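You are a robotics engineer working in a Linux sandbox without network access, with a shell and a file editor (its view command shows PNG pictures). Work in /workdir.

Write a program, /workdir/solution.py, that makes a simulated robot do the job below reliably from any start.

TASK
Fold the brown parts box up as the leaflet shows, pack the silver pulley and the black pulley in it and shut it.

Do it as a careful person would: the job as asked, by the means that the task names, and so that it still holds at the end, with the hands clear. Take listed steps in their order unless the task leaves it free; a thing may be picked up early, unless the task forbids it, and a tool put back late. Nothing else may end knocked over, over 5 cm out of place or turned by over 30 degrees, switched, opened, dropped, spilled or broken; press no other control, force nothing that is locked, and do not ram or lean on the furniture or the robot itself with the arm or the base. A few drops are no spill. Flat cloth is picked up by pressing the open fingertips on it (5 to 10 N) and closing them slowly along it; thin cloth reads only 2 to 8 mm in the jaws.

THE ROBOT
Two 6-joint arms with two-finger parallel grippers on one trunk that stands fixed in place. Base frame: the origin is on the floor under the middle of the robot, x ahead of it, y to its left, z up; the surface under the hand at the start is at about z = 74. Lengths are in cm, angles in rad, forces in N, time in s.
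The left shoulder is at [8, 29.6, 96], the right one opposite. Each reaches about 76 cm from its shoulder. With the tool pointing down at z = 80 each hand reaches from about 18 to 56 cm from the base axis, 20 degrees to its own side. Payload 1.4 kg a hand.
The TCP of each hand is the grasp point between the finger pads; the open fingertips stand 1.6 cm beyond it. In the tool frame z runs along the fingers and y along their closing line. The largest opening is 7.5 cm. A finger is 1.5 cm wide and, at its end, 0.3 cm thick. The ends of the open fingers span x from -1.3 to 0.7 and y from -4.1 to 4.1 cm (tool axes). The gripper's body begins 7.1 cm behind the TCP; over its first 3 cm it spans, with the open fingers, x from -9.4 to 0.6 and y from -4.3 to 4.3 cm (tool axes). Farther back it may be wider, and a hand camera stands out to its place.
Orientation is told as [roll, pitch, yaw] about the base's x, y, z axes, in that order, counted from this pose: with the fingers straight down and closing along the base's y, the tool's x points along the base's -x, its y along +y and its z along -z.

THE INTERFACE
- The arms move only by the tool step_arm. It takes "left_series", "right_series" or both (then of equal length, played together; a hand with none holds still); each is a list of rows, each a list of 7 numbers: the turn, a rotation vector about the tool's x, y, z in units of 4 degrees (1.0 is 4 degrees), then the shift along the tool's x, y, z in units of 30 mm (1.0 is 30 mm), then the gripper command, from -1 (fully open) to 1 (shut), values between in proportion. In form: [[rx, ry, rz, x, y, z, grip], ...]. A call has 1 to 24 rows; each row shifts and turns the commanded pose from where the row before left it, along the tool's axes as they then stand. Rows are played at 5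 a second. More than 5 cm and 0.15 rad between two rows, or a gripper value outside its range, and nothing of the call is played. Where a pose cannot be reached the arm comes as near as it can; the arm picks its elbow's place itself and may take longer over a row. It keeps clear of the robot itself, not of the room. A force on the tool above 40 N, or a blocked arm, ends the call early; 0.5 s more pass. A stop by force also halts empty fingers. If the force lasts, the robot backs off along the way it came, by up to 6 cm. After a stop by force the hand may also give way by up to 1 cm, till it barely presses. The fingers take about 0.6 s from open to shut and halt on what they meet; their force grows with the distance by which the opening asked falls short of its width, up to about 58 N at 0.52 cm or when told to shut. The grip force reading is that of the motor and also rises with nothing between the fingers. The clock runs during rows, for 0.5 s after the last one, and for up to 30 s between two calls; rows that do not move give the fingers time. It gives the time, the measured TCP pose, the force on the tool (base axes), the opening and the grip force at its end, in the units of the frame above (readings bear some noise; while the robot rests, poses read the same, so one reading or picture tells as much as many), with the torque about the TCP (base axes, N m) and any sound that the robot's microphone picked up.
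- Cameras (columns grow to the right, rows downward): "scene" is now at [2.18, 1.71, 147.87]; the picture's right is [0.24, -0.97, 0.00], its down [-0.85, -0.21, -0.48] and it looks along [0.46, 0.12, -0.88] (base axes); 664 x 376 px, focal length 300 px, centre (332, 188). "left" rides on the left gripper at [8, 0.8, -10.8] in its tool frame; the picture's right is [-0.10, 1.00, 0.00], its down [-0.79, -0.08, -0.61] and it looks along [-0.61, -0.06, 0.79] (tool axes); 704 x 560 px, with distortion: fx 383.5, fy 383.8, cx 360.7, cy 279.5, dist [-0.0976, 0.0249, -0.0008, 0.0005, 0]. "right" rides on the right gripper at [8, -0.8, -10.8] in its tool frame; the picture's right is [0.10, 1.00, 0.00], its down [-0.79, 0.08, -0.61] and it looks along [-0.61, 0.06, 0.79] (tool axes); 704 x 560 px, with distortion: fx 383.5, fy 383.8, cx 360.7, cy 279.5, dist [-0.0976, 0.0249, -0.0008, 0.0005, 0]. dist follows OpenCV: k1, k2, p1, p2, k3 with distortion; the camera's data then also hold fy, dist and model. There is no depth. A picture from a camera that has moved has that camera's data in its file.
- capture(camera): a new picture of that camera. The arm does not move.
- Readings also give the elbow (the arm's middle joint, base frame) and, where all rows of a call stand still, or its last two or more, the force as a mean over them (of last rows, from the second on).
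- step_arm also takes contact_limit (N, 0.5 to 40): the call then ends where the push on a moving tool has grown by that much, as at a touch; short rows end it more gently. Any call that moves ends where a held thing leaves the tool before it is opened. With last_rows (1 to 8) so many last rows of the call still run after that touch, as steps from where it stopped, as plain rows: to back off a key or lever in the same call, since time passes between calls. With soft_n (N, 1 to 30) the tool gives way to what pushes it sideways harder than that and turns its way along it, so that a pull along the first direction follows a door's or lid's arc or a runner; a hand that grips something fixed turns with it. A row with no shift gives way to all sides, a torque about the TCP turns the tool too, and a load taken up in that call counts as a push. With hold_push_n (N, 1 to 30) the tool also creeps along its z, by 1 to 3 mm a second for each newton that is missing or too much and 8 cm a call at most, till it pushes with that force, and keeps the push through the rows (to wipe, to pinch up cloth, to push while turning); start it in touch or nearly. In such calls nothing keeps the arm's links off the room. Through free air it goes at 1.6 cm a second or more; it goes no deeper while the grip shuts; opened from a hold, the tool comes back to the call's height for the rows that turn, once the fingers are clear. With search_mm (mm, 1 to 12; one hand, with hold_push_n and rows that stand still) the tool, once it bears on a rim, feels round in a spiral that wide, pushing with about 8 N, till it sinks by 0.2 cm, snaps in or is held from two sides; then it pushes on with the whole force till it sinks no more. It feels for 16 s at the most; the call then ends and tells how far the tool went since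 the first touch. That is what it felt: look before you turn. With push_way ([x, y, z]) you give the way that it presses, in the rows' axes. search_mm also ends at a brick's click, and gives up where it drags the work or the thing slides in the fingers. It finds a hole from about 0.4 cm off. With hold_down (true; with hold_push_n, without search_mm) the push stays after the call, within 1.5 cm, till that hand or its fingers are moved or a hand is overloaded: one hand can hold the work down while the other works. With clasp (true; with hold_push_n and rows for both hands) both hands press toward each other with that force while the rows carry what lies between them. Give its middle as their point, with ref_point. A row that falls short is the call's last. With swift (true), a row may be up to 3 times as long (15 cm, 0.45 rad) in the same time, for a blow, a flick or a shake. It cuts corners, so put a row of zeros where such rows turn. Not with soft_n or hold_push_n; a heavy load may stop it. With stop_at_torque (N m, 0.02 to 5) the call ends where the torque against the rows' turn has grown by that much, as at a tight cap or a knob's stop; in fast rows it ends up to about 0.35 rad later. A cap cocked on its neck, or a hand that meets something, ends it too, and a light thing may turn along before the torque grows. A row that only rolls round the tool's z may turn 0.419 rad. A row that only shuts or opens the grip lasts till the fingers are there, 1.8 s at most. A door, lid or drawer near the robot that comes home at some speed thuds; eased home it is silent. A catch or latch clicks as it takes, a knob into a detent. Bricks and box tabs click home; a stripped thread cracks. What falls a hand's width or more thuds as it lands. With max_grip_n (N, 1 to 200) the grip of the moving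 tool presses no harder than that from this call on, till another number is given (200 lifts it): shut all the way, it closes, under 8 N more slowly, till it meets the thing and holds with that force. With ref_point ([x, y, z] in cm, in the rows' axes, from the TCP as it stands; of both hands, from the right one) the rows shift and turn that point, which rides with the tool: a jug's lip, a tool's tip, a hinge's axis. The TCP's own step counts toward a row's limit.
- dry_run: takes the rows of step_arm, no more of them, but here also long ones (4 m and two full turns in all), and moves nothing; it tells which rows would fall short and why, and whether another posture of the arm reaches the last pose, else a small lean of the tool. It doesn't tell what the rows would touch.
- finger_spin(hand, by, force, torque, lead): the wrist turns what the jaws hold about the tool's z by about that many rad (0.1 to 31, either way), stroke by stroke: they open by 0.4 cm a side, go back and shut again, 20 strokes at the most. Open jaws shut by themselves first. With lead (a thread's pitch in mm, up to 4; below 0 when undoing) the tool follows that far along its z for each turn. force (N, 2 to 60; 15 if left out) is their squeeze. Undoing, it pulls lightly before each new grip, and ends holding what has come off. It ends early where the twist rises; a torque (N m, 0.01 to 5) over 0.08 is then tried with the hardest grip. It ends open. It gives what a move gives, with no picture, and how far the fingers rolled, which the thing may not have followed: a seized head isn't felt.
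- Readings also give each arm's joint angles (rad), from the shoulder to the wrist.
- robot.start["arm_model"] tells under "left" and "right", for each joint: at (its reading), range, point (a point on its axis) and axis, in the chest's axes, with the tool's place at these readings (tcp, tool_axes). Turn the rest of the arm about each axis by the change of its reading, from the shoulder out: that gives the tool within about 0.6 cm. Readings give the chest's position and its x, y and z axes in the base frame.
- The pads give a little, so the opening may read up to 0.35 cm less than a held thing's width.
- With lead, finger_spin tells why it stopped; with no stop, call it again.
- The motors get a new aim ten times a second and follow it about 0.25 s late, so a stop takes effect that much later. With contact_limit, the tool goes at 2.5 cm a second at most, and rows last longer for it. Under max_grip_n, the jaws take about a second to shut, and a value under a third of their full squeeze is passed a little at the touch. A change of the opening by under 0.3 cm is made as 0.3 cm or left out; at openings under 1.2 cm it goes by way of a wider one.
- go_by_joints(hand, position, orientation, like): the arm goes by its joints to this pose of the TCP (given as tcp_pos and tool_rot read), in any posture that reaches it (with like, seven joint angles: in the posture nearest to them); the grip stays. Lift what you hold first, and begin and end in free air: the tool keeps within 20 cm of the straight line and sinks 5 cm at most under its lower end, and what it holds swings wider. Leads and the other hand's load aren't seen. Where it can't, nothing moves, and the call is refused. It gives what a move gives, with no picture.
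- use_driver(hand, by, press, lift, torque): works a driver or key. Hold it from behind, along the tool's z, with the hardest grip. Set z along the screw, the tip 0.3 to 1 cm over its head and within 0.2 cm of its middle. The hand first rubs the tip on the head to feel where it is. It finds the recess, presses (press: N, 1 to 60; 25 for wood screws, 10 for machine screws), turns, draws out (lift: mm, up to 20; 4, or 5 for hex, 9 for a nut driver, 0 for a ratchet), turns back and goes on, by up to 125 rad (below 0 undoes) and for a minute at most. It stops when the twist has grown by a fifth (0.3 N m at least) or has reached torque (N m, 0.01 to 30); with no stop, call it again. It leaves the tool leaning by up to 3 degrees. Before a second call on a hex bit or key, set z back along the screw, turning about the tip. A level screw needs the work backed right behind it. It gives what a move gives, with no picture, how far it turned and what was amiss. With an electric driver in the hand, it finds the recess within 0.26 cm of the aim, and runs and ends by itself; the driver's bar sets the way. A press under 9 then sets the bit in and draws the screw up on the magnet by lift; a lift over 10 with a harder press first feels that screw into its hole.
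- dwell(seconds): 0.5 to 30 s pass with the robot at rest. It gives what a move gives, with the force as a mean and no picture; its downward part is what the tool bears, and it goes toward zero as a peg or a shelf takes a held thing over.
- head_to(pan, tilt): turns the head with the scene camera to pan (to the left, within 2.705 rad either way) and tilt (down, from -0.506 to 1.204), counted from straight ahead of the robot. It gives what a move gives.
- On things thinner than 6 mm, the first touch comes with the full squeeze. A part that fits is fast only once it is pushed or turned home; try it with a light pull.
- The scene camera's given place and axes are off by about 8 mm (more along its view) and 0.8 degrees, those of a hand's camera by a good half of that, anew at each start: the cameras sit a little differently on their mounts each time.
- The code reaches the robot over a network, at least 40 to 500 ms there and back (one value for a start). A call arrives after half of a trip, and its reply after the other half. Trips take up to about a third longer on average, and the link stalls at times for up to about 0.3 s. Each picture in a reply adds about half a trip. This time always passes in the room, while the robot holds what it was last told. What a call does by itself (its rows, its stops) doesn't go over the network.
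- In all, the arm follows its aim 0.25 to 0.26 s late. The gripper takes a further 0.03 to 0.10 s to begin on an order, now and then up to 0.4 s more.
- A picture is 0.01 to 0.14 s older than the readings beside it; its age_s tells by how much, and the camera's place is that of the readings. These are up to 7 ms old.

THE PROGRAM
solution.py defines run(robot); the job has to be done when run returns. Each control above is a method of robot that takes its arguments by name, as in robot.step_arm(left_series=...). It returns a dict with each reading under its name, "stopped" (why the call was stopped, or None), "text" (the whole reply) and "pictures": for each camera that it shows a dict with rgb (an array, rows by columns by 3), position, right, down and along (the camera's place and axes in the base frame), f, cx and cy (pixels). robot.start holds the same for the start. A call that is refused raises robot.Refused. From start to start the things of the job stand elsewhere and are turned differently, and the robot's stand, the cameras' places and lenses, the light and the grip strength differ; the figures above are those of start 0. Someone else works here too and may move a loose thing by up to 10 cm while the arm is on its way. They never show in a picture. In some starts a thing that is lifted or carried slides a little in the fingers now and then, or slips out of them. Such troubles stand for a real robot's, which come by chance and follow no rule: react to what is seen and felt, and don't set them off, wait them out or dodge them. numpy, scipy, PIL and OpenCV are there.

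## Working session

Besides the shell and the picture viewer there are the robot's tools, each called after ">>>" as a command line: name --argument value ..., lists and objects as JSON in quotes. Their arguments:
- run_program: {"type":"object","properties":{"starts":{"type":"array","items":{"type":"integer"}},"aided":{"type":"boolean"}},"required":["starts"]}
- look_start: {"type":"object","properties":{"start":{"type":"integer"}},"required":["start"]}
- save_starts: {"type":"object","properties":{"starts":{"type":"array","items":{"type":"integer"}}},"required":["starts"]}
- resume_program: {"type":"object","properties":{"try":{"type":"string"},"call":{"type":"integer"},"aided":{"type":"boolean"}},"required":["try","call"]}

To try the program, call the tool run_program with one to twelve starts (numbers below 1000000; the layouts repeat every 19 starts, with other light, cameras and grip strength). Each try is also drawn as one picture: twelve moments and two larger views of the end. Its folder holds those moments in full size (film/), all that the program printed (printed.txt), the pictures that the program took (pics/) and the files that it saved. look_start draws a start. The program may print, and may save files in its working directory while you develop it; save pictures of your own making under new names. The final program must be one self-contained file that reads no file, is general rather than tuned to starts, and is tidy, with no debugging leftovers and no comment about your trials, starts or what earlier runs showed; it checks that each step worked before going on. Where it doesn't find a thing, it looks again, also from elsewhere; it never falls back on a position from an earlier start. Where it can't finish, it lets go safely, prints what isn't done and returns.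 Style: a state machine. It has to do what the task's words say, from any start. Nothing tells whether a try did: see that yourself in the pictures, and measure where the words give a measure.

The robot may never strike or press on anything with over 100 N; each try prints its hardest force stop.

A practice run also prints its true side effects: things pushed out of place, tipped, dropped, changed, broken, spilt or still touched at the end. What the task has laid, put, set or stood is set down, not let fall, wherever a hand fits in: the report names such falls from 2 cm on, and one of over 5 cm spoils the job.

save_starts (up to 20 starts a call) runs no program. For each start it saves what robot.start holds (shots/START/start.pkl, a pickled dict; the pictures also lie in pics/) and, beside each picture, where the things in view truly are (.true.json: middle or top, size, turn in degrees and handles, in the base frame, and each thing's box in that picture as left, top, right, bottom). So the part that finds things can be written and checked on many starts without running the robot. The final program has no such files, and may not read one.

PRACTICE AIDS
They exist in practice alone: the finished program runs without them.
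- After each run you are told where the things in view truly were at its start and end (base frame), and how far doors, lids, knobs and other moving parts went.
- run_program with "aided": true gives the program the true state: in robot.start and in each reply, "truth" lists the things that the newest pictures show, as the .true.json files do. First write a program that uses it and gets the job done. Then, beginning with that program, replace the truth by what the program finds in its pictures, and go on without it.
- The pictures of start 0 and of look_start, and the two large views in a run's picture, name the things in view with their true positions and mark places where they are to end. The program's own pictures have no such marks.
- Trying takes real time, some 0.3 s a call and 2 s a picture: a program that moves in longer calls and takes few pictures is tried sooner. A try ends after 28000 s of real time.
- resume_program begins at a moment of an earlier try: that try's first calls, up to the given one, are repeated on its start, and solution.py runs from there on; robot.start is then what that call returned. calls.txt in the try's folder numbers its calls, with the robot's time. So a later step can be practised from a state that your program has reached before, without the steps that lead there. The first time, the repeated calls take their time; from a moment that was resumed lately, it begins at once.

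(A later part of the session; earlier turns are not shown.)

```bash
cd /workdir; grep -h POP runs/$(ls runs | tail -1 | cut -c1-3)*/log.txt | cut -c1-330; ls runs | tail -5
```

```text
POP RS l 12 {}  0(i3.5 g0 e-3 x-1.1,0.3 F6,2 b-1.3) E1 0(i3.4 g0 e-1 x-0.4,-0.0 F2,26 b-1.3) 8(i1.9 g13 e-6 x-2.4,-0.8 F4,20 b-3.4) 0(i0.8 g0 e-4 x-1.5,-0.7 F0,23 b-3.7) rest 0.0
POP RS l 0 {'r0': -13, 'P': 10}  -0(i3.5 g0 e-3 x-0.9,0.3 F-2,3 b-1.2) E1 -0(i3.4 g0 e-0 x-0.0,0.3 F0,26 b-1.2) 6(i1.9 g13 e-8 x-3.5,-0.7 F9,26 b-4.4) 0(i0.7 g0 e-6 x-2.2,-0.7 F-1,29 b-5.5) rest 0.3
POP RS l 12 {'P': 7}  0(i3.5 g1 e-1 x-0.1,0.0 F3,3 b-0.2) E1 0(i3.4 g0 e-0 x-0.5,-0.2 F-1,27 b-0.2) 9(i2.0 g10 e-6 x-2.6,-0.8 F6,23 b-2.6) 0(i0.8 g0 e-4 x-1.6,-0.7 F-0,20 b-2.9) rest 0.0
POP LS l -12 {}  -0(i3.5 g0 e-3 x-1.5,0.6 F1,1 b-1.8) E-2 -0(i3.4 g0 e1 x-0.0,0.4 F1,27 b-1.8) 0(i0.5 g0 e-4 x-1.8,-0.5 F7,20 b-2.4) rest 0.0
POP LS l -12 {'r0': -13, 'P': 10}  0(i3.5 g0 e-4 x-1.9,0.8 F1,1 b-1.3) E-2 -0(i3.4 g0 e1 x0.3,0.5 F0,28 b-1.3) 0(i0.6 g0 e-6 x-2.5,-0.6 F6,19 b-2.9) rest 0.0
POP LS l -24 {'P': 7}  0(i3.5 g0 e-3 x-1.3,0.7 F0,-1 b-0.9) E-2 -0(i3.4 g0 e0 x-0.1,0.4 F0,25 b-0.9) 0(i0.5 g0 e-3 x-1.2,-0.6 F4,19 b-1.0) rest 0.0
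POP IW r -24 {}  -0(i3.5 g1 e-2 x-1.4,0.3 F4,4 b-1.7) E1 -0(i3.4 g0 e3 x0.5,-0.6 F-0,30 b-1.7) 12(i2.4 g12 e-3 x-1.0,-0.5 F7,25 b-2.5) 38(i2.1 g10 e-2 x-0.8,-0.5 F2,26 b-2.5) rest 7.2
POP IW l -24 {'r0': -13, 'P': 10}  7(i3.5 g1 e-1 x-0.4,0.1 F1,2 b-0.5) E1 7(i3.4 g0 e1 x-0.2,-0.3 F-3,26 b-0.5) 18(i1.9 g10 e-4 x-1.6,-0.8 F5,16 b-2.1) 43(i1.1 g6 e-3 x-0.7,-0.5 F1,14 b-2.1) rest 9.6
POP LW l 0 {}  0(i3.5 g0 e-4 x-2.1,0.8 F1,1 b-2.1) E-5 0(i3.4 g0 e-1 x-0.6,0.5 F1,28 b-2.1) 0(i0.6 g0 e-5 x-2.1,-0.4 F5,15 b-2.6) rest 0.1
POP LW l 0 {'r0': -13, 'P': 10}  0(i3.5 g0 e-4 x-1.6,0.5 F2,0 b-2.2) E1 0(i3.4 g0 e1 x0.3,0.4 F2,26 b-2.4) 1(i0.6 g0 e-7 x-3.6,-0.4 F4,8 b-6.4) rest 0.7
POP LW l 0 {'P': 7}  1(i3.5 g0 e-8 x-4.0,1.6 F-2,-1 b-2.1) E-8 0(i3.5 g0 e1 x0.2,0.4 F1,28 b-2.1) 0(i0.8 g0 e-2 x-0.6,-0.3 F5,20 b-2.2) rest 0.1
POP RW l 0 {}  0(i3.5 g1 e-0 x-0.1,0.2 F8,2 b-0.3) E1 0(i3.5 g0 e-0 x-0.2,0.0 F0,26 b-0.3) 13(i2.6 g10 e-5 x-2.2,-0.6 F8,21 b-2.0) 4(i1.5 g0 e-4 x-1.6,-0.6 F-1,26 b-2.1) rest 3.7
POP RW l 0 {'r0': -13, 'P': 10}  4(i3.5 g0 e-4 x-1.7,0.4 F-2,2 b-2.1) E1 4(i3.5 g0 e-0 x-0.1,0.2 F2,26 b-2.1) 12(i2.0 g12 e-7 x-3.3,-0.6 F7,19 b-5.0) 5(i0.6 g0 e-5 x-2.3,-0.6 F-2,25 b-5.8) rest 4.8
POP RW l 0 {'P': 7}  5(i3.5 g1 e-3 x-1.4,0.3 F3,3 b-1.6) E1 5(i3.4 g0 e-0 x-0.2,0.1 F1,25 b-1.6) 17(i2.4 g14 e-5 x-2.1,-0.5 F8,25 b-3.2) 49(i1.6 g7 e-3 x-1.0,-0.4 F3,19 b-3.4) rest 21.9
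POP FL l 0 {}  0(i3.6 g0 e-1 x-0.3,0.1 F2,4 b-0.6) E1 0(i3.5 g0 e1 x0.0,0.2 F2,26 b-0.6) 10(i2.4 g13 e-5 x-1.8,-0.4 F9,23 b-2.2) 44(i2.0 g9 e-4 x-1.1,-0.2 F1,27 b-2.2) rest 22.4
POP RS l 22 {}  0(i3.5 g1 e-1 x-0.2,0.1 F-1,3 b-0.3) E1 0(i3.4 g0 e-0 x-0.2,0.2 F-3,20 b-0.6) 10(i2.1 g10 e-4 x-1.4,-0.8 F5,19 b-1.5) 0(i0.8 g0 e-4 x-1.1,-0.7 F-2,24 b-1.5) rest 0.0
POP RS l 12 {'r0': -13, 'P': 10}  0(i3.5 g0 e-3 x-1.0,0.1 F1,1 b-1.1) E1 0(i3.5 g0 e0 x-0.1,0.2 F0,23 b-1.1) 8(i1.7 g13 e-6 x-2.7,-0.9 F9,20 b-3.8) 0(i0.3 g0 e-5 x-1.7,-0.9 F-1,25 b-4.1) rest 0.0
POP RS l 0 {'P': 7}  0(i3.5 g1 e-2 x-0.6,0.3 F2,3 b-1.0) E1 0(i3.4 g0 e-0 x-0.1,0.3 F1,26 b-1.0) 16(i2.3 g11 e-2 x-0.7,-0.3 F6,25 b-1.2) 3(i0.9 g0 e-3 x-1.3,-0.5 F1,25 b-1.2) rest 2.9
POP LS l -12 {}  0(i3.5 g0 e-5 x-2.5,1.2 F1,-0 b-1.6) E-8 0(i3.5 g0 e-1 x-0.6,0.8 F2,26 b-1.6) 0(i0.8 g0 e-7 x-3.3,-0.6 F4,10 b-3.7) rest 0.0
POP LS l 12 {'r0': -13, 'P': 10}  0(i3.4 g0 e-4 x-2.0,0.6 F1,0 b-2.1) E4 -0(i3.4 g0 e2 x0.2,0.4 F2,28 b-2.1) 0(i0.7 g0 e-7 x-3.7,-0.6 F5,13 b-4.8) rest 0.0
POP LS l 12 {'P': 7}  0(i3.5 g1 e-1 x-0.5,-0.0 F4,11 b-1.2) E4 0(i3.5 g0 e1 x0.4,-0.0 F2,30 b-1.2) 11(i2.0 g11 e-3 x-1.2,-0.5 F6,21 b-2.5) 4(i0.8 g0 e-4 x-1.4,-0.6 F1,25 b-2.5) rest 3.7
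POP IW l -12 {}  -0(i3.5 g0 e-1 x-0.1,0.2 F0,0 b-0.4) E1 -0(i3.4 g0 e-1 x-0.8,0.3 F-1,26 b-1.2) 10(i2.1 g13 e-5 x-1.7,-0.7 F9,24 b-1.7) 35(i1.7 g8 e-4 x-0.9,-0.6 F2,24 b-1.7) rest 5.8
POP IW l -12 {'r0': -13, 'P': 10}  6(i3.5 g1 e-0 x-0.1,0.2 F2,2 b-0.3) E1 6(i3.4 g0 e1 x0.0,0.2 F-1,26 b-0.3) 18(i2.1 g10 e-5 x-1.9,-0.7 F9,26 b-1.9) 43(i1.4 g7 e-4 x-0.7,-0.7 F2,25 b-1.9) rest 10.7
POP LW l 0 {}  0(i3.5 g0 e-4 x-1.9,0.6 F2,1 b-1.9) E1 -0(i3.5 g0 e-0 x0.0,0.5 F1,29 b-1.9) 0(i0.8 g0 e-5 x-2.5,-0.3 F3,9 b-3.7) rest 0.1
POP LW l 0 {'r0': -13, 'P': 10}  0(i3.5 g0 e-5 x-2.7,0.8 F1,-1 b-2.5) E-2 -0(i3.5 g0 e1 x0.2,0.6 F2,28 b-2.5) 0(i0.8 g0 e-7 x-3.3,-0.4 F4,9 b-5.1) rest 0.0
POP LW l 0 {'P': 7}  0(i3.5 g0 e-4 x-1.9,0.6 F1,2 b-1.4) E4 -0(i3.5 g0 e0 x-0.1,0.6 F2,27 b-1.4) 0(i0.6 g0 e-3 x-1.5,-0.4 F5,15 b-2.1) rest 0.1
POP RW l 0 {}  0(i3.6 g1 e-2 x-0.6,0.2 F2,3 b-0.9) E1 0(i3.5 g0 e-0 x-0.2,0.1 F-2,27 b-0.9) 12(i2.3 g13 e-5 x-2.2,-0.5 F7,22 b-2.5) 0(i1.0 g0 e-3 x-1.5,-0.6 F-1,24 b-2.5) rest 0.1
POP RW l 0 {'r0': -13, 'P': 10}  0(i3.5 g0 e-4 x-1.8,0.4 F3,4 b-2.4) E1 0(i3.4 g0 e0 x-0.2,0.3 F0,26 b-2.4) 6(i1.9 g10 e-8 x-3.5,-0.6 F7,18 b-5.5) 0(i0.6 g0 e-5 x-2.2,-0.6 F0,23 b-6.1) rest 0.2
POP RW l 0 {'P': 7}  0(i3.5 g0 e-3 x-1.1,0.2 F2,3 b-1.5) E1 0(i3.4 g0 e-1 x-0.2,0.3 F-1,27 b-1.5) 0(i0.7 g0 e-4 x-1.5,-0.5 F5,23 b-1.4) rest 0.1
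POP FL l 0 {}  0(i3.5 g0 e-2 x-0.8,0.3 F1,1 b-1.1) E-2 0(i3.5 g0 e2 x0.1,0.4 F-0,29 b-1.2) 14(i2.4 g14 e-3 x-1.0,-0.1 F9,25 b-2.0) 8(i1.3 g0 e-5 x-1.5,-0.2 F1,27 b-2.0) rest 8.3
POP FL l 0 {'r0': -13, 'P': 10}  8(i3.5 g0 e-1 x-0.4,0.1 F3,3 b-0.9) E1 8(i3.4 g0 e3 x0.2,0.4 F-0,30 b-0.9) 21(i2.1 g14 e-4 x-1.5,-0.2 F8,23 b-2.4) 52(i1.4 g6 e-3 x-1.1,-0.1 F1,23 b-2.4) rest 26.1
POP RS l 22 {}  0(i3.5 g0 e-1 x-1.0,0.2 F3,1 b-1.3) E-2 0(i3.5 g0 e2 x-0.1,0.3 F-2,22 b-1.3) 12(i2.2 g11 e-3 x-1.8,-0.6 F5,23 b-2.7) 0(i0.8 g0 e-2 x-1.5,-0.7 F-2,25 b-2.6) rest 0.0
POP RS l 12 {'r0': -13, 'P': 10}  0(i3.5 g1 e-1 x-0.2,0.1 F3,2 b-0.4) E1 0(i3.4 g0 e1 x-0.1,0.4 F-4,27 b-0.5) 9(i1.8 g11 e-5 x-2.3,-0.6 F7,22 b-2.5) 0(i0.5 g0 e-4 x-1.6,-0.7 F-2,23 b-2.8) rest 0.0
POP RS l -12 {'P': 7}  0(i3.5 g0 e-2 x-0.9,0.2 F3,2 b-1.2) E1 0(i3.5 g0 e0 x-0.2,0.3 F-3,28 b-1.2) 16(i2.4 g15 e-2 x-0.8,-0.4 F7,26 b-1.4) 8(i1.1 g0 e-3 x-1.5,-0.8 F1,25 b-1.4) rest 8.0
POP LS l -12 {}  0(i3.5 g1 e-1 x-0.2,0.2 F5,8 b-0.6) E4 0(i3.5 g0 e1 x0.3,0.4 F1,30 b-0.6) 5(i1.6 g12 e-7 x-2.5,-0.4 F6,15 b-3.6) 1(i0.2 g0 e-6 x-2.0,-0.4 F1,20 b-4.2) rest 0.6
POP LS l -12 {'r0': -13, 'P': 10}  0(i3.5 g0 e-4 x-1.7,0.7 F1,-1 b-1.9) E-2 -0(i3.5 g0 e1 x0.2,0.7 F2,29 b-2.0) 0(i0.5 g0 e-7 x-3.0,-0.4 F5,12 b-4.2) rest 0.0
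POP LS l -24 {'P': 7}  0(i3.5 g1 e-3 x-1.5,0.6 F1,0 b-1.2) E1 -0(i3.5 g0 e2 x0.2,0.3 F1,25 b-1.2) 0(i0.5 g0 e-3 x-1.0,-0.4 F7,19 b-1.3) rest 0.0
POP IW r -24 {}  -0(i3.5 g0 e-3 x-1.6,0.8 F1,1 b-1.2) E1 0(i3.5 g0 e3 x0.4,-0.1 F1,27 b-1.2) 0(i0.8 g0 e-3 x-1.3,-0.5 F8,23 b-1.7) rest 0.1
POP IW l -24 {'r0': -13, 'P': 10}  0(i3.5 g1 e-0 x-0.0,0.1 F-2,3 b-0.2) E1 0(i3.4 g0 e1 x-0.4,-0.0 F-4,26 b-0.3) 5(i1.8 g10 e-7 x-3.7,-0.7 F4,22 b-3.9) 2(i0.4 g0 e-3 x-1.5,-0.7 F-1,24 b-3.9) rest 1.7
POP IW l -12 {'P': 7}  2(i3.5 g0 e-1 x-0.3,0.1 F2,1 b-0.6) E1 2(i3.4 g0 e2 x0.0,0.2 F-2,28 b-0.6) 17(i2.6 g10 e-2 x-0.6,-0.4 F8,26 b-0.6) 43(i2.0 g8 e-1 x-0.5,-0.5 F1,25 b-0.6) rest 10.8
POP LW l 0 {}  0(i3.5 g0 e-6 x-2.8,1.0 F-1,-1 b-1.3) E-2 0(i3.5 g0 e0 x0.1,0.4 F3,28 b-1.3) 0(i0.8 g0 e-7 x-2.9,-0.5 F6,10 b-3.5) rest 0.0
POP LW l 0 {'r0': -13, 'P': 10}  0(i3.5 g0 e-6 x-2.7,1.0 F-2,-2 b-1.7) E-2 0(i3.4 g0 e0 x0.2,0.6 F3,29 b-1.7) 0(i0.9 g0 e-8 x-3.6,-0.4 F4,8 b-5.0) rest 0.0
POP LW l 12 {'P': 7}  0(i3.5 g0 e-5 x-2.3,0.5 F0,1 b-2.8) E1 -0(i3.4 g0 e1 x0.1,0.5 F3,31 b-2.8) 0(i0.6 g0 e-3 x-1.6,-0.4 F5,14 b-3.7) rest 0.1
POP RW l 0 {}  0(i3.5 g1 e0 x-0.1,0.1 F3,3 b-0.3) E1 0(i3.5 g0 e0 x-0.1,0.2 F-4,28 b-0.3) 3(i0.6 g0 e-3 x-1.8,-0.8 F6,26 b-0.3) rest 3.2
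POP RW l 0 {'r0': -13, 'P': 10}  3(i3.5 g1 e-2 x-0.7,0.2 F1,3 b-1.0) E1 3(i3.4 g0 e0 x-0.1,0.4 F-1,28 b-1.0) 19(i2.2 g14 e-3 x-1.6,-0.4 F8,25 b-2.0) 52(i1.6 g7 e-3 x-1.2,-0.7 F0,26 b-2.0) rest 26.0
POP FL l 0 {}  0(i3.5 g1 e-1 x-0.6,0.1 F1,2 b-0.9) E1 0(i3.4 g0 e1 x0.1,0.4 F0,28 b-0.9) 12(i2.5 g13 e-5 x-1.5,-0.2 F9,25 b-2.2) 14(i1.1 g0 e-4 x-1.6,-0.3 F-1,27 b-2.2) rest 14.5
POP RS l 22 {}  0(i3.5 g0 e-1 x-0.5,0.1 F4,3 b-0.7) E1 0(i3.4 g0 e1 x-0.1,-0.0 F-1,21 b-0.7) 8(i2.0 g12 e-5 x-2.2,-1.0 F5,19 b-2.7) 0(i0.6 g0 e-4 x-1.6,-0.9 F-1,23 b-2.9) rest 0.0
POP RS l 12 {'r0': -13, 'P': 10}  0(i3.5 g0 e-1 x-0.5,0.1 F1,3 b-0.6) E1 0(i3.4 g0 e1 x-0.2,-0.0 F-0,26 b-0.6) 7(i1.7 g12 e-6 x-2.5,-0.9 F5,17 b-3.1) 0(i0.3 g0 e-4 x-1.6,-0.7 F-2,21 b-3.4) rest 0.0
POP RS l 0 {'P': 7}  0(i3.5 g1 e-2 x-1.0,0.2 F-1,4 b-1.1) E1 0(i3.4 g0 e0 x-0.1,0.1 F2,27 b-1.2) 14(i2.4 g11 e-3 x-1.4,-0.5 F8,26 b-2.1) 1(i1.3 g0 e-3 x-1.3,-0.5 F0,28 b-2.1) rest 1.1
POP LS l -12 {}  0(i3.5 g0 e-2 x-0.4,-0.3 F3,1 b-0.7) E4 0(i3.5 g0 e-1 x0.4,-0.9 F7,27 b-0.7) 8(i3.0 g15 e-5 x-1.7,-0.5 F9,27 b-2.3) 4(i1.7 g0 e-5 x-1.4,-0.6 F2,29 b-2.3) rest 4.2
POP LS l -24 {'r0': -13, 'P': 10}  4(i3.5 g0 e-4 x-1.8,0.6 F-2,-1 b-2.3) E1 4(i3.4 g0 e2 x0.7,0.0 F-1,28 b-2.4) 10(i1.6 g12 e-6 x-2.2,-0.7 F7,20 b-4.9) 31(i1.1 g8 e-6 x-2.1,-0.7 F3,24 b-6.2) rest 13.7
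POP IW l -12 {}  -0(i3.5 g0 e-1 x-0.3,0.1 F5,2 b-0.7) E1 -0(i3.4 g0 e2 x-0.0,-0.2 F2,27 b-0.7) 8(i2.0 g12 e-6 x-2.1,-1.0 F9,27 b-2.6) 1(i0.6 g0 e-3 x-1.3,-1.0 F1,27 b-2.6) rest 1.4
POP IW l -12 {'r0': -13, 'P': 10}  1(i3.5 g0 e-1 x-0.5,0.1 F1,2 b-0.9) E1 1(i3.4 g0 e3 x0.0,-0.1 F2,27 b-0.9) 10(i1.9 g12 e-5 x-2.2,-0.9 F10,24 b-2.9) 36(i1.5 g8 e-2 x-0.8,-0.7 F2,25 b-3.0) rest 6.1
POP IW l -12 {'P': 7}  6(i3.5 g0 e-1 x-0.4,0.0 F0,2 b-0.7) E1 6(i3.5 g0 e2 x-0.0,-0.2 F0,27 b-0.7) 22(i2.5 g11 e-2 x-0.6,-0.8 F7,24 b-0.9) 46(i1.8 g8 e-2 x-0.3,-0.8 F1,25 b-0.9) rest 13.7
POP LW l 0 {}  0(i3.5 g0 e-6 x-2.9,1.1 F-1,-1 b-1.4) E-2 0(i3.4 g0 e1 x0.4,0.4 F2,27 b-1.4) 0(i0.6 g0 e-4 x-1.6,-0.5 F5,15 b-2.5) rest 0.1
POP LW l 12 {'r0': -13, 'P': 10}  0(i3.4 g0 e-5 x-2.2,0.5 F-1,1 b-3.0) E1 0(i3.4 g0 e2 x0.4,0.2 F3,30 b-3.1) 1(i0.6 g0 e-6 x-2.8,-0.6 F4,13 b-5.8) rest 0.7
POP LW l 12 {'P': 7}  1(i3.5 g0 e-4 x-1.8,0.6 F1,-0 b-2.4) E1 -0(i3.4 g0 e-0 x-0.1,0.3 F2,27 b-2.8) 0(i0.9 g0 e-3 x-1.4,-0.5 F3,19 b-3.3) rest 0.2
POP RW l 0 {}  0(i3.5 g0 e-2 x-1.1,0.3 F8,2 b-1.6) E1 0(i3.5 g0 e-0 x-0.3,0.0 F-2,26 b-1.6) 12(i2.2 g12 e-5 x-2.5,-0.6 F7,21 b-3.6) 0(i0.8 g0 e-3 x-1.7,-0.6 F-1,24 b-3.7) rest 0.1
POP RW l 0 {'r0': -13, 'P': 10}  0(i3.6 g0 e-4 x-1.5,0.3 F7,3 b-1.9) E1 0(i3.5 g0 e-1 x-0.2,0.1 F2,26 b-1.9) 10(i2.1 g9 e-6 x-2.9,-0.7 F7,19 b-4.4) 0(i0.7 g0 e-4 x-1.7,-0.7 F-2,25 b-4.5) rest 0.1
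POP RW l 0 {'P': 7}  0(i3.5 g0 e-3 x-1.4,0.2 F3,2 b-1.6) E1 0(i3.4 g0 e-0 x-0.3,-0.1 F-1,27 b-1.6) 0(i0.7 g0 e-4 x-1.9,-0.8 F6,25 b-1.8) rest 0.1
POP FL l 0 {}  0(i3.5 g0 e-2 x-0.9,0.2 F-1,0 b-1.2) E-2 0(i3.4 g0 e1 x0.1,0.3 F0,26 b-1.2) 12(i2.4 g12 e-5 x-1.3,-0.3 F9,24 b-2.3) 6(i1.2 g0 e-5 x-1.5,-0.3 F0,27 b-2.3) rest 6.3
POP FL l 0 {'r0': -13, 'P': 10}  6(i3.5 g0 e-1 x-0.5,0.2 F1,0 b-0.9) E-2 6(i3.5 g0 e2 x0.1,0.4 F-1,29 b-0.9) 18(i2.1 g9 e-5 x-1.8,-0.3 F8,23 b-2.7) 51(i1.3 g7 e-3 x-1.0,-0.1 F2,27 b-2.7) rest 23.6
185_start24
186_start22
186_start24
186_start28
186_start30
```

```bash
cd /workdir; sed -n 1,95p s/e_ways.py; sed -n 1,125p s/c_rig.py
```

```text
# ---------------------------------------------------------------- the job

ROLL = 36           # how far a hand leans over a panel that it folds, in degrees
COMFORT = 0.13      # least joint margin of a planned pose, in rad
LEAST_ROOM = 0.04
GRIP_HEIGHT = 0.6   # of the fingertips over the underside of a pulley
BRIDGE = 0.66       # width of the wall top
HANDOVER = 153      # the lid's swing at which one hand takes it over from the other
SEATS = [(-3.7, 1.2, CARD), (3.1, -1.0, CARD)]      # of the pulleys in the box
FLAT = dict.fromkeys(NAMES[1:], 0.0)
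PATIENCE = 5        # setbacks in one state


class Pinch:
    """One finger stands on the card `inset` inside a crease; the other takes the panel beyond it by its edge."""

    def __init__(self, fold, hand, along, flip, pitch):
        self.fold, self.hand, self.out = fold, hand, vec(*fold.outward, 0)
        self.axis = np.cross(self.out, Z)
        self.point = vec(*fold.point, CARD) + along * self.axis
        self.R = tool(math.degrees(math.atan2(self.out[1], self.out[0])) - 90 + 180 * flip, pitch)
        self.inset = 3.0

    def way(self, roll, width, press=0.0, rows=1, jaws=None, lift=0.0):
        Q = about(self.axis, roll)
        tip = self.point - self.inset * self.out + Q @ (self.out * width / 2 + Z * tip_drop(self.R, 0)) + Z * lift
        return Way(tip, Q @ self.R, width if jaws is None else jaws, press * (0.3 * sind(roll) * self.out - Z), rows,
                   Q @ self.out * -width / 2 * (roll > 0))

    def tilted(self, dip, width, press=0.0, rows=1, jaws=None, lift=0.0):
        """The outer fingertip that much lower than the inner one."""
        return self.way(-math.degrees(dip / width), width, press, rows, jaws, lift)

    flat = 0
    def keys(self): return [self.way(0, 6, lift=7), self.way(-6, 6, lift=-2), *[self.way(-15, 6)] * self.flat, self.way(ROLL + 4, 4, lift=-4), self.way(0, 6), self.way(ROLL, 4)]

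    def edge(self, angle, short=0.0):
        """How far out from the crease and how high over the card the panel's outer face is, that short of its edge."""
        along = self.fold.length - short
        return along * cosd(angle) + CARD / 2 * sind(angle), along * sind(angle) - CARD / 2 * (1 + cosd(angle))

    def bearing(self, angle, short, roll, width, push, rows):
        """The outer fingertip alone on the panel, that short of its edge."""
        Q, (out, up) = about(self.axis, roll), self.edge(angle, short)
        return Way(self.point + self.out * out + Z * up + Q @ (Z * tip_drop(self.R, 0) - self.out * width / 2), Q @ self.R, width, push, rows)

    def fingertip_short(self):
        """How far short of the edge of a panel that leans over the outer fingertip gets."""
        return max(0.9, self.fold.length - CARD - self.inset * sind(ROLL))

    def holding(self, roll, width, height):
        """The angle of a panel whose edge is held that high on the outer finger; this also tells the true inset."""
        angle = math.degrees(math.asin(min(1, (width * sind(roll) + height * cosd(roll) + CARD) / self.fold.length)))
        self.inset = np.clip(width * cosd(roll) - height * sind(roll) - self.edge(angle)[0], 0.9, self.inset)
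        return angle

    def course(self, now, height, angle):
        """Rolls and openings that take the panel over to an angle. Its edge keeps its place on the finger for as long as friction holds it."""
        short, angles = self.fingertip_short(), np.linspace(now + 5, angle, 16)
        free = min([at for at in angles if at - self.touching(at, height)[0] > 48] + [100])
        steps = [self.touching(at, np.interp(at, (free, 120), (height, short))) if at < 120 else self.touching(at, 0, short) for at in angles]
        return np.minimum(steps, (ROLL, OPEN))

    def touching(self, angle, height, short=0.0):
        """Roll and opening at which that point of the panel lies that high on the outer finger."""
        out, up = self.edge(angle, short)
        span = math.hypot(self.inset + out, up)
        return math.degrees(math.atan2(up, self.inset + out) - math.asin(min(1, height / span))), math.sqrt(max(span ** 2 - height ** 2, 0))


# slack: how far along the crease a pinch may sit; load: the force that bears on the panel when it is bent right over
Fold = namedtuple('Fold', 'point outward length slack load', defaults=(0,))
FOLDS = {'right side': Fold((9.15, 0), (1, 0), 3.92, 4, 23), 'left side': Fold((-9.15, 0), (-1, 0), 3.92, 4, 23),
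         'inner wall': Fold((0, -12.73), (0, -1), 3.74, 2.2), 'front wall': Fold((0, -8.16), (0, -1), 3.91, 3),
         'right wing': Fold((8.68, 20.8), (1, 0), 3.14, 2.5), 'left wing': Fold((-8.68, 20.8), (-1, 0), 3.14, 2.5),
         'flap': Fold((0, 27.34), (0, 1), 3.16, 3)}
EARS = {'right front ear': (1, -1), 'right back ear': (1, 1), 'left back ear': (-1, 1), 'left front ear': (-1, -1)}


FOOT = vec(0, -8.16, CARD / 2)      # the front wall's crease


def heading(angle): return vec(0, -cosd(angle), sind(angle))
def ridge(wall, top): return FOOT + 3.91 * heading(wall) + BRIDGE * heading(wall + top)


class Clamp:
    """One finger behind the front wall, the other over the hem that it carries."""
    HEIGHT = 2.5

    def __init__(self, hand, yaw, pitch, x): self.hand, self.R, self.x = hand, tool(yaw, pitch), x

    def way(self, wall, lean, width, push=NONE, rows=1, back=0.0, height=HEIGHT):
        """The outer fingertip that high up on the front wall."""
        Q, outer = about(X, lean), FOOT + X * self.x + height * heading(wall) + CARD / 2 * heading(wall - 90)
# ---------------------------------------------------------------- moving the arms

OPEN = 7.5
MOST_GIVE = 0.2         # a joint is never asked to stand farther than this beyond its place, in rad
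# tip: the middle between the fingertips; push: their force in N; at: where that acts, from the tip
Way = namedtuple('Way', 'tip R width push rows at', defaults=(None, NONE, 1, NONE))


class Setback(Exception):
    """A step did not go as planned."""


class Arm:
    """One arm: what it was told, what it reads and how its readings differ from the truth."""

    def __init__(self, hand, reply):
        self.hand = hand
        along, right = unit([-8, -0.8 * SIGN[hand], 10.43]), unit([-0.1 * SIGN[hand], 1, 0])
        self.mount = Frame(np.stack([right, np.cross(along, right), along], 1), vec(8, 0.8 * SIGN[hand], -10.8))
        self.eye, self.apexes = self.mount, []
        self.offset, self.shift = np.zeros(6), np.zeros(3)
        self.read(reply)
        self.width = self.opening
        self.stand_still()

    def read(self, reply):
        R = Rotation.from_euler('xyz', reply[self.hand + '_tool_rot']).as_matrix() @ DOWN
        self.reading = vec(*reply[self.hand + '_tcp_pos']), R
        self.q, _, self.spheres = inverse(self.hand, *self.reading)
        self.opening, self.squeeze = reply[self.hand + '_width'], reply[self.hand + '_gripper_force']

    def stand_still(self):
        self.aim, self.goal, self.push, self.trim, self.in_step = self.reading, self.actual(), NONE, NONE, False

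    def actual(self, q=None):
        """Fingertips and tool axes at these joint readings."""
        tcp, R, _ = forward(self.hand, (self.q if q is None else q) + self.offset)
        return tcp + R @ TIP + self.shift, R

    def posture(self, tip, R):
        """Joint readings, margin and spheres of the arm with its fingertips there."""
        q, margin, spheres = inverse(self.hand, tip - self.shift - R @ TIP, R)
        q = q - self.offset
        return q, np.minimum(margin, np.minimum(q - LOWEST, HIGHEST - q).min(-1)), spheres

    def command(self, tip, R, push, at):
        """The pose to ask for, so that the soft joints exert the push."""
        q = self.posture(tip + self.trim, R)[0]
        give = forward(self.hand, q)[2].T @ np.r_[push, np.cross(at, push)] / 100 / STIFFNESS
        return forward(self.hand, np.clip(q + give / max(1, np.abs(give).max() / MOST_GIVE), LOWEST + 0.02, HIGHEST - 0.02))[:2]

    def camera(self):
        tip, R = self.actual()
        return Frame(R @ self.eye.R, tip + R @ (self.eye.p - TIP))

    def forget(self, everything):
        if everything:
            self.offset, self.shift, self.eye = np.zeros(6), NONE, self.mount
            self.stand_still()

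    def find_fingertips(self, view):
        """Note where the middle between the open fingertips lies in the camera's own frame."""
        half, camera = self.opening / 2 + 0.1, view.camera
        seen = [finger_apex(view.rgb, view.project(camera.out(self.mount.into(APEX + Y * side * half)))) for side in (-1, 1)]
        if all(pixel is not None for pixel in seen):
            rays = view.rays(seen) @ camera.R
            depths = np.linalg.lstsq(self.mount.R @ rays.T * [-1, 1], 2 * half * Y, rcond=None)[0]
            self.apexes.append(depths @ rays / 2)

    def calibrate(self, sightings):
        """Fit the errors of the joints and of the camera's mount to (joint readings, true frame of the camera)."""
        apex = np.median(self.apexes or [self.mount.into(APEX)], 0)

        def misfit(v):
            parts = [v / vec(0.05, 0.015, 0.015, 0.04, 0.04, 0.03, 3, 3, 3, 0.008, 0.008, 0.008)]
            for q, camera in sightings:
                tcp, R, _ = forward(self.hand, q + v[:6])
                parts += [(camera.out(apex) - tcp - R @ APEX - v[6:9]) / 0.08, rotvec(camera.R @ (R @ turn(v[9:]) @ self.mount.R).T) / 0.003]
            return np.concatenate(parts)
        fit, goal = least_squares(misfit, np.zeros(12), loss='soft_l1', f_scale=2), self.posture(*self.goal)[0]
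        self.offset, self.shift, R = fit.x[:6], fit.x[6:9], turn(fit.x[9:]) @ self.mount.R
        self.eye, self.goal = Frame(R, APEX - R @ apex), self.actual(goal)
        return np.median(np.linalg.norm(fit.fun[12:].reshape(-1, 6), axis=1))


class Rig:
    """Both arms, moved by fingertip poses."""

    def __init__(self, robot):
        self.robot = robot
        self.arms = {hand: Arm(hand, robot.start) for hand in SIGN}
        self.bench, self.clicks = None, 0

    def call(self, name, **arguments):
        try:
            reply = getattr(self.robot, name)(**arguments)
        except self.robot.Refused as refusal:
            raise Setback(f'{name} was refused: {refusal}')
        self.clicks += reply['text'].count('click')
        for arm in self.arms.values():
            if arm.hand + '_tcp_pos' in reply:
                arm.read(reply)
        return reply

    def wait(self, seconds): self.call('dwell', seconds=seconds)

    def room(self, hand, tip, R):
        """How comfortably an arm takes a pose (below 0: not at all), and its spheres."""
        _, margin, spheres = self.arms[hand].posture(tip, R)
        # A pose under the table stands for a hand that presses on it.
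        held_up = spheres + self.arms[hand].shift + Z * np.maximum(TABLE - tip[..., None, 2:], 0)
        gap = np.minimum(gap_to_body(spheres), (held_up[..., 2] - RADII - TABLE + 1)[..., BULK].min(-1))
        if self.bench:
            gap = np.minimum(gap, (self.bench.gap(held_up) - RADII).min(-1))
        return np.minimum(margin, gap / 10), spheres

    def move(self, ways, frame=BASE, pace=3.0, **options):
        """Take the fingertips of one or both hands through their ways, given in that frame."""
        tracks = {}
        for hand, path in ways.items():
            arm, tracks[hand] = self.arms[hand], []
            for way in path:
                (tip0, R0), tip, R, push = arm.goal, frame.out(way.tip), frame.R @ way.R, frame.R @ way.push
                spin, width = rotvec(R0.T @ R), arm.width if way.width is None else way.width
                n = math.ceil(max(np.linalg.norm(tip - tip0) / pace, np.linalg.norm(spin) / (0.04 * pace),
```

```bash
cd /workdir; cat s/f_base.py; sed -n 125,243p s/c_rig.py
```

```text
class Job:
    def __init__(self, robot):
        self.rig = Rig(robot)
        self.arms = self.rig.arms
        self.box, self.angles = None, dict(FLAT)
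        self.scene, self.home, self.load, self.seats = None, None, None, []

    def angle(self, name):
        return self.angles[name] + (self.angles['wall top'] if name == 'inner wall' else 0)

    def obstacles(self):
        """Points along the raised edges of the box and round the pulleys in it."""
        return np.concatenate([Shape(self.angles).rims()] + [seat + ring(PULLEY_RADIUS, z) for seat in self.seats for z in (1, PULLEY_HEIGHT)])

    # ---- looking

    def view(self, camera):
        picture = self.rig.call('capture', camera=camera)['pictures'][camera]
        if camera in SIGN:
            return View(picture, self.arms[camera].camera(), self.box)
        axes = Rotation.from_matrix(np.array([picture['right'], picture['down'], picture['along']]).T).as_matrix()
        return View(picture, self.scene or Frame(axes, vec(*picture['position'])), self.box)

    def sense(self, hand=None, changed=()):
        """Update the box from the scene camera and a hand's camera; changed: (crease, least angle, greatest angle)."""
        self.box = self.box.flat()
        views = [self.view(camera) for camera in ([hand] if hand else []) + ['scene']]
        unsure, fits = [name for name, _, _ in changed], []
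        found = self.locate(views[-1], [self.box, search_box(views[-1], self.angles, 13, 36)], unsure)
        for first in self.placings(views[0], [self.box, found.flat()], unsure) if hand else [found]:
            views[-1].box, views[0].box, angles = found, first, self.angles
            for name, low, high in changed:
                angles = scan_angle(views, angles, name, low, high)
            angles = fit_box(views, angles, {name: 4 if abs(angle) > 2 or name in unsure else 0.5 for name, angle in angles.items()}, (6, 3, 2))
            fits.append((support(views, angles) - 15 * (views[0].box.p[2] - TABLE) ** 2 - 3 * len(fits), angles, views[0].box, views[-1].box))
        _, self.angles, views[0].box, views[-1].box = max(fits, key=lambda fit: fit[0])
        self.box = views[0].box if hand and apart(views[0].box, found.flat()) < 1.8 else views[-1].box.flat()
        return views

    def placings(self, view, guesses, unsure):
        """The different places at which fits of the box in a view end, from some guesses."""
        places = []
        for reaches, view.box in product(((24, 12, 6, 3), (6, 3)), guesses):
            fit_box([view], self.angles, FIXED, reaches, unsure)
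            places += [view.box] * all(apart(view.box, place) > 0.4 for place in places)
        return places

    def locate(self, view, guesses, unsure):
        """Fit the box in a view from each of some guesses, and keep the best fit; the first guess is preferred."""
        fits = []
        for i, view.box in enumerate(guesses):
            fit_box([view], self.angles, FIXED, (24, 12, 6, 3), unsure)
            fits.append((view.fit(self.angles, unsure) - 0.03 * i, view.box))
        view.box = max(fits, key=lambda fit: fit[0])[1]
        return view.box

    # ---- planning

    def rate(self, options, avoid=()):
        """options: (hand, ways, penalty); avoid: points to keep clear of. Returns the room that each leaves and the spheres of its arm."""
        tips, axes, widths = (np.array([[way[k] for way in ways] for _, ways, _ in options], float) for k in range(3))
        room, spheres = np.zeros(len(options)), np.zeros((*widths.shape, len(RADII), 3))
        for hand in SIGN:
            mine = np.array([option[0] == hand for option in options])
            if mine.any():
                margins, spheres[mine] = self.rig.room(hand, self.box.out(tips[mine]), self.box.R @ axes[mine])
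                room[mine] = margins.min(1)
        for i in np.nonzero((room > 0) & (len(avoid) > 0))[0]:
            room[i] = min(room[i], 0.08 + gap_to_hand(avoid, tips[i], axes[i], widths[i])[tips[i, :, 2] > 0].min() / 5)
        return room, spheres

    @staticmethod
    def worth(room, penalty): return np.where(room > LEAST_ROOM, np.minimum(room, 0.22) - 2 * np.maximum(0, COMFORT - room) - penalty, -np.inf)

    def best(self, options, avoid=()):
        worth = self.worth(self.rate(options, avoid)[0], [option[2] for option in options])
        return worth.max(), int(np.argmax(worth))

    def best_pair(self, first, second, avoid=(), second_avoid=()):
        """The best two options, one for each hand, that keep clear of each other."""
        (room, spheres), (room2, spheres2) = self.rate(first, avoid), self.rate(second, second_avoid)
        hands2, penalty2 = np.array([option[0] for option in second]), np.array([option[2] for option in second])
        best = (-np.inf, None)
        for i in np.argsort(-self.worth(room, [option[2] for option in first]))[:150]:
            least, penalty = np.minimum(room[i], room2), first[i][2] + penalty2
            rivals = np.nonzero((hands2 != first[i][0]) & (self.worth(least, penalty) > best[0] + 0.003))[0]
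            if len(rivals):
                worth = self.worth(np.minimum(least[rivals], rooms_between(spheres[i], spheres2[rivals])), penalty[rivals])
                best = max(best, (worth.max(), (i, rivals[np.argmax(worth)])), key=lambda b: b[0])
        return best

    def choose(self, plan, what, good=0.1):
        """The choice that a plan makes. Where it would be cramped, the box is first slid to a place that suits it."""
        (worth, choice), here = plan(), self.box
        if worth < good:
            best, place = worth + 0.04, None
            for self.box in self.places(here):
                merit = plan()[0] - 0.003 * apart(self.box, here)
                if merit > best:
                    best, place = merit, self.box
                if best > good + 0.03:
                    break
            self.box = here
            self.note('relocate', what, float(worth), place and (place.p[:2], place.yaw), float(best))
            if place:
                self.slide_to(place)
                worth, choice = plan()
        if worth == -np.inf:
            raise Setback(f'the hands do not reach {what}')
        self.note('worth', what, float(worth))
        return choice

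    def places(self, here):
        """Places within reach of both hands where the box fits, the nearest to home first."""
        places = [self.home]
        for y, yaw in product((2, 8, 14), (-16, -8, 0, 8, 16) if self.lid_is_flat() else (here.yaw,)):
            places += [place for x in np.arange(44, 31, -0.5) for place in [Frame.on_table(x, y, yaw)] if self.fits(place)][::6]
        return sorted(filter(self.fits, places), key=lambda place: apart(place, self.home))

    def lid_is_flat(self): return self.angles['back wall'] + self.angles['lid'] < 10

    def fits(self, box):
        """Whether the box would lie on the mat there, clear of the other things."""
        points = box.out(Shape(self.angles).points()[::6] * [1, 1, 0])
        return self.rig.bench.on_mat(points).min() > -0.5 and self.rig.bench.gap(points).min() > 1.2

    def pick(self, options, what, avoid=(), good=0.1): return self.choose(lambda: self.best(options, avoid), what, good)

    @staticmethod
    def holds(spots):
        """Options for holding the box down with open fingers on one of the spots."""
        return [(hand, [Way(vec(*spot, CARD + tip_drop(R, OPEN)) + off, R, OPEN) for off in (-8 * R[:, 2], NONE, -3 * Z, -4 * R[:, 2])], 0.001 * abs(pitch))
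                for yaw in range(0, 360, 30) for pitch in (-28, -14, 0, 12, 24) for R in [tool(yaw, pitch)] for spot in spots for hand in SIGN]

    def pick_with_holder(self, options, spots, what, avoid=(), good=0.05):
        """The best option together with a pose in which the other hand holds the box down."""
        holds, rims = self.holds(spots), Shape(self.angles).rims()
        i, j = self.choose(lambda: self.best_pair(options, holds, avoid, rims), what, good)
        return i, (holds[j][0], holds[j][1][1])

    # ---- basic moves

    def move(self, hand, ways, **options): self.rig.move({hand: ways}, self.box, **options)

    def steer(self, hand, ways, axes=(1, 1, 1), tries=1, most=1.6, **options):
        """Move, and trim the next moves by what the fingertips have missed along these axes of the box."""
        arm = self.arms[hand]
        for _ in range(tries):
            self.move(hand, ways, **options)
            miss = (arm.goal[0] - arm.actual()[0]) @ self.box.R * axes
            trim = arm.trim + self.box.R @ miss * 0.8
            arm.trim, ways = trim / max(1, np.linalg.norm(trim) / most), [ways[-1]._replace(rows=2)]
            if np.linalg.norm(miss) < 0.15:
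                break

    def approach(self, hand, way, height=10):
        self.box = self.box.flat()
        self.rig.travel(hand, way.tip, way.R, way.width, self.box, height)

    def touch_off(self, hand, way, level=0.0):
        """Feel for the surface under a way, and correct the height of the box by it."""
        tip = vec(*way.tip[:2], level + tip_drop(way.R, way.width))
        self.steer(hand, [way._replace(tip=tip + Z * 1.2, rows=5)], max_grip_n=200)
        self.move(hand, [way._replace(tip=tip, push=-Z * 6, rows=rows) for rows in (5, 2)])
        self.box = Frame(self.box.R, self.box.p + Z * np.clip(self.box.into(self.arms[hand].actual()[0])[2] - tip[2], -1, 1))
        self.note('touch', self.box.into(self.arms[hand].actual()[0])[2] - tip[2], self.box.p[2] - TABLE)
        self.move(hand, [way._replace(tip=tip + Z * 0.5, rows=3)])

    def hold_down(self, hand, way, press):
        tip, R = way.tip, way.R
        self.approach(hand, Way(tip - R[:, 2] * 8, R, way.width))
        self.steer(hand, [Way(tip - R[:, 2] * 5, R)])
        self.move(hand, [Way(tip - R[:, 2], R), Way(tip, R, rows=3), Way(tip, R, push=-Z * press, rows=3)], max_grip_n=200)

    def let_go(self, hand):
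        tip, R = self.arms[hand].goal
        self.rig.move({hand: [Way(tip, R, rows=3), Way(tip - R[:, 2], R, rows=2), Way(tip - R[:, 2] * 8, R)]})

    def slide_to(self, goal):
        for _ in range(5):
            if not self.lid_is_flat():
                goal = Frame(self.box.R, goal.p)
            before = apart(self.box, goal)
            if before < 1.2:
                break
            self.drag(goal)
            if abs(apart(self.box, goal) - before) < 0.3:
                break

    def drag(self, goal):
        """Slide the box over the mat with fingertips pressed on it: with one hand, or with both to turn it."""
        press, rims, self.box = 11, self.obstacles(), self.box.flat()
        lid = ((0, 20), (4, 17), (-4, 17)) if self.lid_is_flat() else ()
        for share, both in ((1, True), (0.6, True), (1, False), (0.35, True), (0.7, False), (0.45, False), (0.25, False)):
            spin, shift = share * (goal.yaw - self.box.yaw), share * self.box.into(goal.p) * [1, 1, 0]
            if both and (abs(spin) < 3 or not lid):
                continue
            spin = spin if both else np.clip(spin, *np.linalg.norm(shift) * vec(-2, 2))

            def options(spots):
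                return [(hand, [Way(t * shift + about(Z, t * spin) @ vec(*spot, CARD + tip_drop(R, OPEN) + dz), about(Z, t * spin) @ R, OPEN)
                                for t, dz in ((0, 0), (0, 7), (0.5, -1), (1.1, -1), (1, 7))], 0.001 * abs(pitch))
                        for yaw in range(0, 360, 30) for pitch in (-25, -12, 0, 15) for R in [tool(yaw, pitch)] for spot in spots for hand in SIGN]

            def clear(options): return [option for option, room in zip(options, self.rate([(h, keys[:2], 0) for h, keys, _ in options], rims)[0]) if room > 0.1]
            lists = [clear(options(spots)) for spots in ([((0, 0), (0, -3), (3, -2), (-3, -2)), lid] if both else [((0, 0), (0, 3), (0, -4.5), (3, 0), (-3, 0)) + lid])]
            worth, choice = -np.inf, None
            if all(lists):
                worth, choice = self.best_pair(*lists) if both else self.best(*lists)
            if worth > 0.06:
                break
        if worth == -np.inf:
            raise Setback('the hands do not reach the box')
        plans = {options[i][0]: options[i][1] for options, i in zip(lists, np.atleast_1d(choice))}
        self.note('drag', share, both, float(worth), {h: k[0].tip for h, k in plans.items()})
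        self.rig.rest()
        for hand, keys in plans.items():
            self.hold_down(hand, keys[0], press)
        ends = {hand: keys[-1].tip - Z * 7 for hand, keys in plans.items()}
        pulls = {hand: (ends[hand] - keys[0].tip) / max(2, np.linalg.norm(ends[hand] - keys[0].tip)) * 0.45 * press - Z * press for hand, keys in plans.items()}
        steps = np.linspace(0, 1, 3 + int(max(np.linalg.norm(ends[hand] - keys[0].tip) for hand, keys in plans.items()) + abs(spin) / 4))
        self.rig.move({hand: [Way(t * shift + about(Z, t * spin) @ keys[0].tip, about(Z, t * spin) @ keys[0].R, push=pulls[hand], rows=1 if t else 4) for t in steps]
                       for hand, keys in plans.items()}, self.box)
        self.rig.move({hand: [Way(ends[hand], keys[-1].R, push=-Z * press / 2, rows=3)] for hand, keys in plans.items()}, self.box)
        for hand in plans:
            self.let_go(hand)
            self.rig.park(hand)
        self.box = Frame(self.box.R @ about(Z, 0.85 * spin), self.box.out(0.9 * shift))
        self.sense()

                n = math.ceil(max(np.linalg.norm(tip - tip0) / pace, np.linalg.norm(spin) / (0.04 * pace),
                                  np.linalg.norm(push - arm.push) / 3, way.rows) - 1e-6)
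                for t in np.arange(1, n + 1) / n:
                    pose = arm.command(tip0 + t * (tip - tip0), R0 @ turn(t * spin), arm.push + t * (push - arm.push), frame.R @ way.at)
                    tracks[hand].append((*pose, arm.width + t * (width - arm.width)))
                arm.goal, arm.push, arm.width = (tip, R), push, width
        self.play(tracks, **options)

    def play(self, tracks, **options):
        """Send lists of commanded poses and openings as rows."""
        count = max(map(len, tracks.values()))
        queue = [{hand: track[min(i, len(track) - 1)] for hand, track in tracks.items()} for i in range(count)]
        while queue:
            series, sources = {hand: [] for hand in queue[0]}, []
            for i, targets in enumerate(queue):
                while len(sources) < 24 and (not sources or sources[-1] != (i, True)):
                    sources.append((i, all([self.add_row(series[hand], self.arms[hand], *targets[hand]) for hand in series])))
            reply = self.call('step_arm', **{hand + '_series': rows for hand, rows in series.items()}, **options)
            if 'left the tool' in reply['text']:
                # A panel has sprung from between the fingers, which makes both arms forget what they were told.
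                row = int(reply['text'].split('stopped in row ')[1].split()[0]) if 'stopped in row ' in reply['text'] else len(sources)
                targets, *queue = queue[sources[row - 1][0]:]
                for hand, arm in self.arms.items():
                    if hand in targets or arm.push.any():
                        self.tell(hand, *targets.get(hand, arm.aim)[:2])
                    else:
                        arm.stand_still()
            elif reply['stopped'] or 'short by' in reply['text'] or 'out of reach' in reply['text']:
                for arm in self.arms.values():
                    arm.stand_still()
                raise Setback(f'the move was cut short ({reply["stopped"] or "out of reach"})')
            else:
                queue = queue[sources[-1][0] + sources[-1][1]:]

    @staticmethod
    def add_row(rows, arm, tcp, R, width):
        """Append the longest row toward a pose and tell whether it gets there."""
        shift, spin = arm.aim[1].T @ (tcp - arm.aim[0]), rotvec(arm.aim[1].T @ R)
        share = 1 / max(1, np.linalg.norm(shift) / 4.5, np.linalg.norm(spin) / 0.14)
        grip = np.clip(1 - 2 * width / OPEN, -1, 1)
        rows.append([float(v) for v in (*spin * share / math.radians(4), *shift * share / 3, grip)])
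        arm.aim = arm.aim[0] + arm.aim[1] @ shift * share, arm.aim[1] @ turn(spin * share)
        return share == 1

    def tell(self, hand, tcp, R):
        """Give an arm its pose outright, so that the pose which the next rows count from is known."""
        self.call('go_by_joints', hand=hand, position=tcp.tolist(), orientation=Rotation.from_matrix(R @ DOWN).as_euler('xyz').tolist())
        self.arms[hand].aim, self.arms[hand].in_step = (tcp, R), True

    def get_in_step(self, hand):
        arm = self.arms[hand]
        q = np.clip(arm.q - vec(0, 0.06, 0, 0, 0, 0), LOWEST + 0.08, HIGHEST - 0.08)
        self.tell(hand, *forward(hand, q)[:2])
        arm.goal, arm.push = arm.actual(q), NONE

    def route(self, hand, start, end, height):
        """Joint readings from one posture to another, arched up to that height over the table."""
        arm = self.arms[hand]
        (tip0, _), (tip1, _) = arm.actual(start), arm.actual(end)
        length = np.linalg.norm(tip1 - tip0) + 10 * np.abs(end - start)[3:].max()
        n, route = max(2, math.ceil(max(length / 2.6, np.abs(end - start).max() / 0.09))), []
        for t in np.arange(1, n + 1) / n:
            q = start + t * (end - start)
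            tip = arm.actual(q)[0]
            least = min(max(TABLE + height, min(tip0[2], tip1[2])), tip0[2] + 1.5 * t * length, tip1[2] + 1.5 * (1 - t) * length)
            q[1] -= max(0, least - tip[2]) / np.linalg.norm((tip - shoulder(hand))[:2])
            route.append(np.clip(q, LOWEST + 0.02, HIGHEST - 0.02))
        return route

    def resting(self, hand): return vec(-0.45, -0.1, 1.75, 1.25, math.pi / 2, 0)

    def travel(self, hand, tip, R, width=None, frame=BASE, height=10):
        """Go through free air to a pose, by way of the resting posture where the direct way is tight."""
        self.travel_to_posture(hand, self.arms[hand].posture(frame.out(tip), frame.R @ R)[0], width, height)

    def travel_to_posture(self, hand, end, width=None, height=10):
        arm, other = self.arms[hand], self.arms[OTHER[hand]]
        if not arm.in_step:
            self.get_in_step(hand)
        start, rest = arm.posture(*arm.goal)[0], self.resting(hand)
        beside = inverse(other.hand, *other.aim)[2]

        def ease(route):
            room, spheres = self.room(hand, *map(np.array, zip(*map(arm.actual, route))))
            return min(room.min(), rooms_between(spheres, beside[None])[0], 0.1) - 0.0002 * len(route)

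        def backed_off(q):
            tip, R = arm.actual(q)
            return [arm.posture(tip + offset, R)[0] for offset in (vec(0, 10 * SIGN[hand], 2), vec(-6, 8 * SIGN[hand], 2), vec(7, 8 * SIGN[hand], 2), 6 * Z)]
        route = self.route(hand, start, end, height)
        if ease(route) < 0.08:
            tucked = [np.r_[q[0], rest[1:4], q[4:]] for q in (start, end)]
            vias = [[q] for q in backed_off(start) + backed_off(end)] + [tucked, [tucked[0], rest, tucked[1]]]
            route = max([route] + [sum((self.route(hand, a, b, height) for a, b in zip([start] + via, via + [end])), []) for via in vias], key=ease)
        arm.width = arm.width if width is None else width
        arm.goal, arm.push, arm.trim = arm.actual(end), NONE, NONE
        self.play({hand: [(*forward(hand, q)[:2], arm.width) for q in route]})

    def park(self, hand, height=10):
        arm = self.arms[hand]
        if np.abs(arm.q - self.resting(hand)).max() > 0.1:
            self.travel_to_posture(hand, self.resting(hand), max(arm.width, 1.5), height)

    def retreat(self, hand):
        """Draw a hand back from what it touches, by the way that leaves the most room."""
        arm, other = self.arms[hand], self.arms[OTHER[hand]]
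        tip, R = arm.actual()

        def ease(back):
            room, spheres = self.room(hand, tip + np.outer((0.3, 0.6, 1), back), np.array([R] * 3))
            return min(room.min(), rooms_between(spheres, other.spheres[None])[0], 0.06) + 0.002 * (back[2] - back @ R[:, 2]) - 0.002 * np.linalg.norm(back)
        back = max([7 * unit(way + 0.6 * aside) for way in (Z, -R[:, 2]) for aside in (NONE, X, -X, Y, -Y)], key=ease)
        arm.trim, width = NONE, min(OPEN, arm.opening + 1.5 * (arm.opening > 0.2))
        self.move({hand: [Way(tip, R, width, rows=5), Way(tip + back, R, rows=6)]}, max_grip_n=200)

    def rest(self):
        """Park both arms, the outer one first."""
        for hand in sorted(SIGN, key=lambda hand: -SIGN[hand] * self.arms[hand].reading[0][1]):
            self.park(hand)
```

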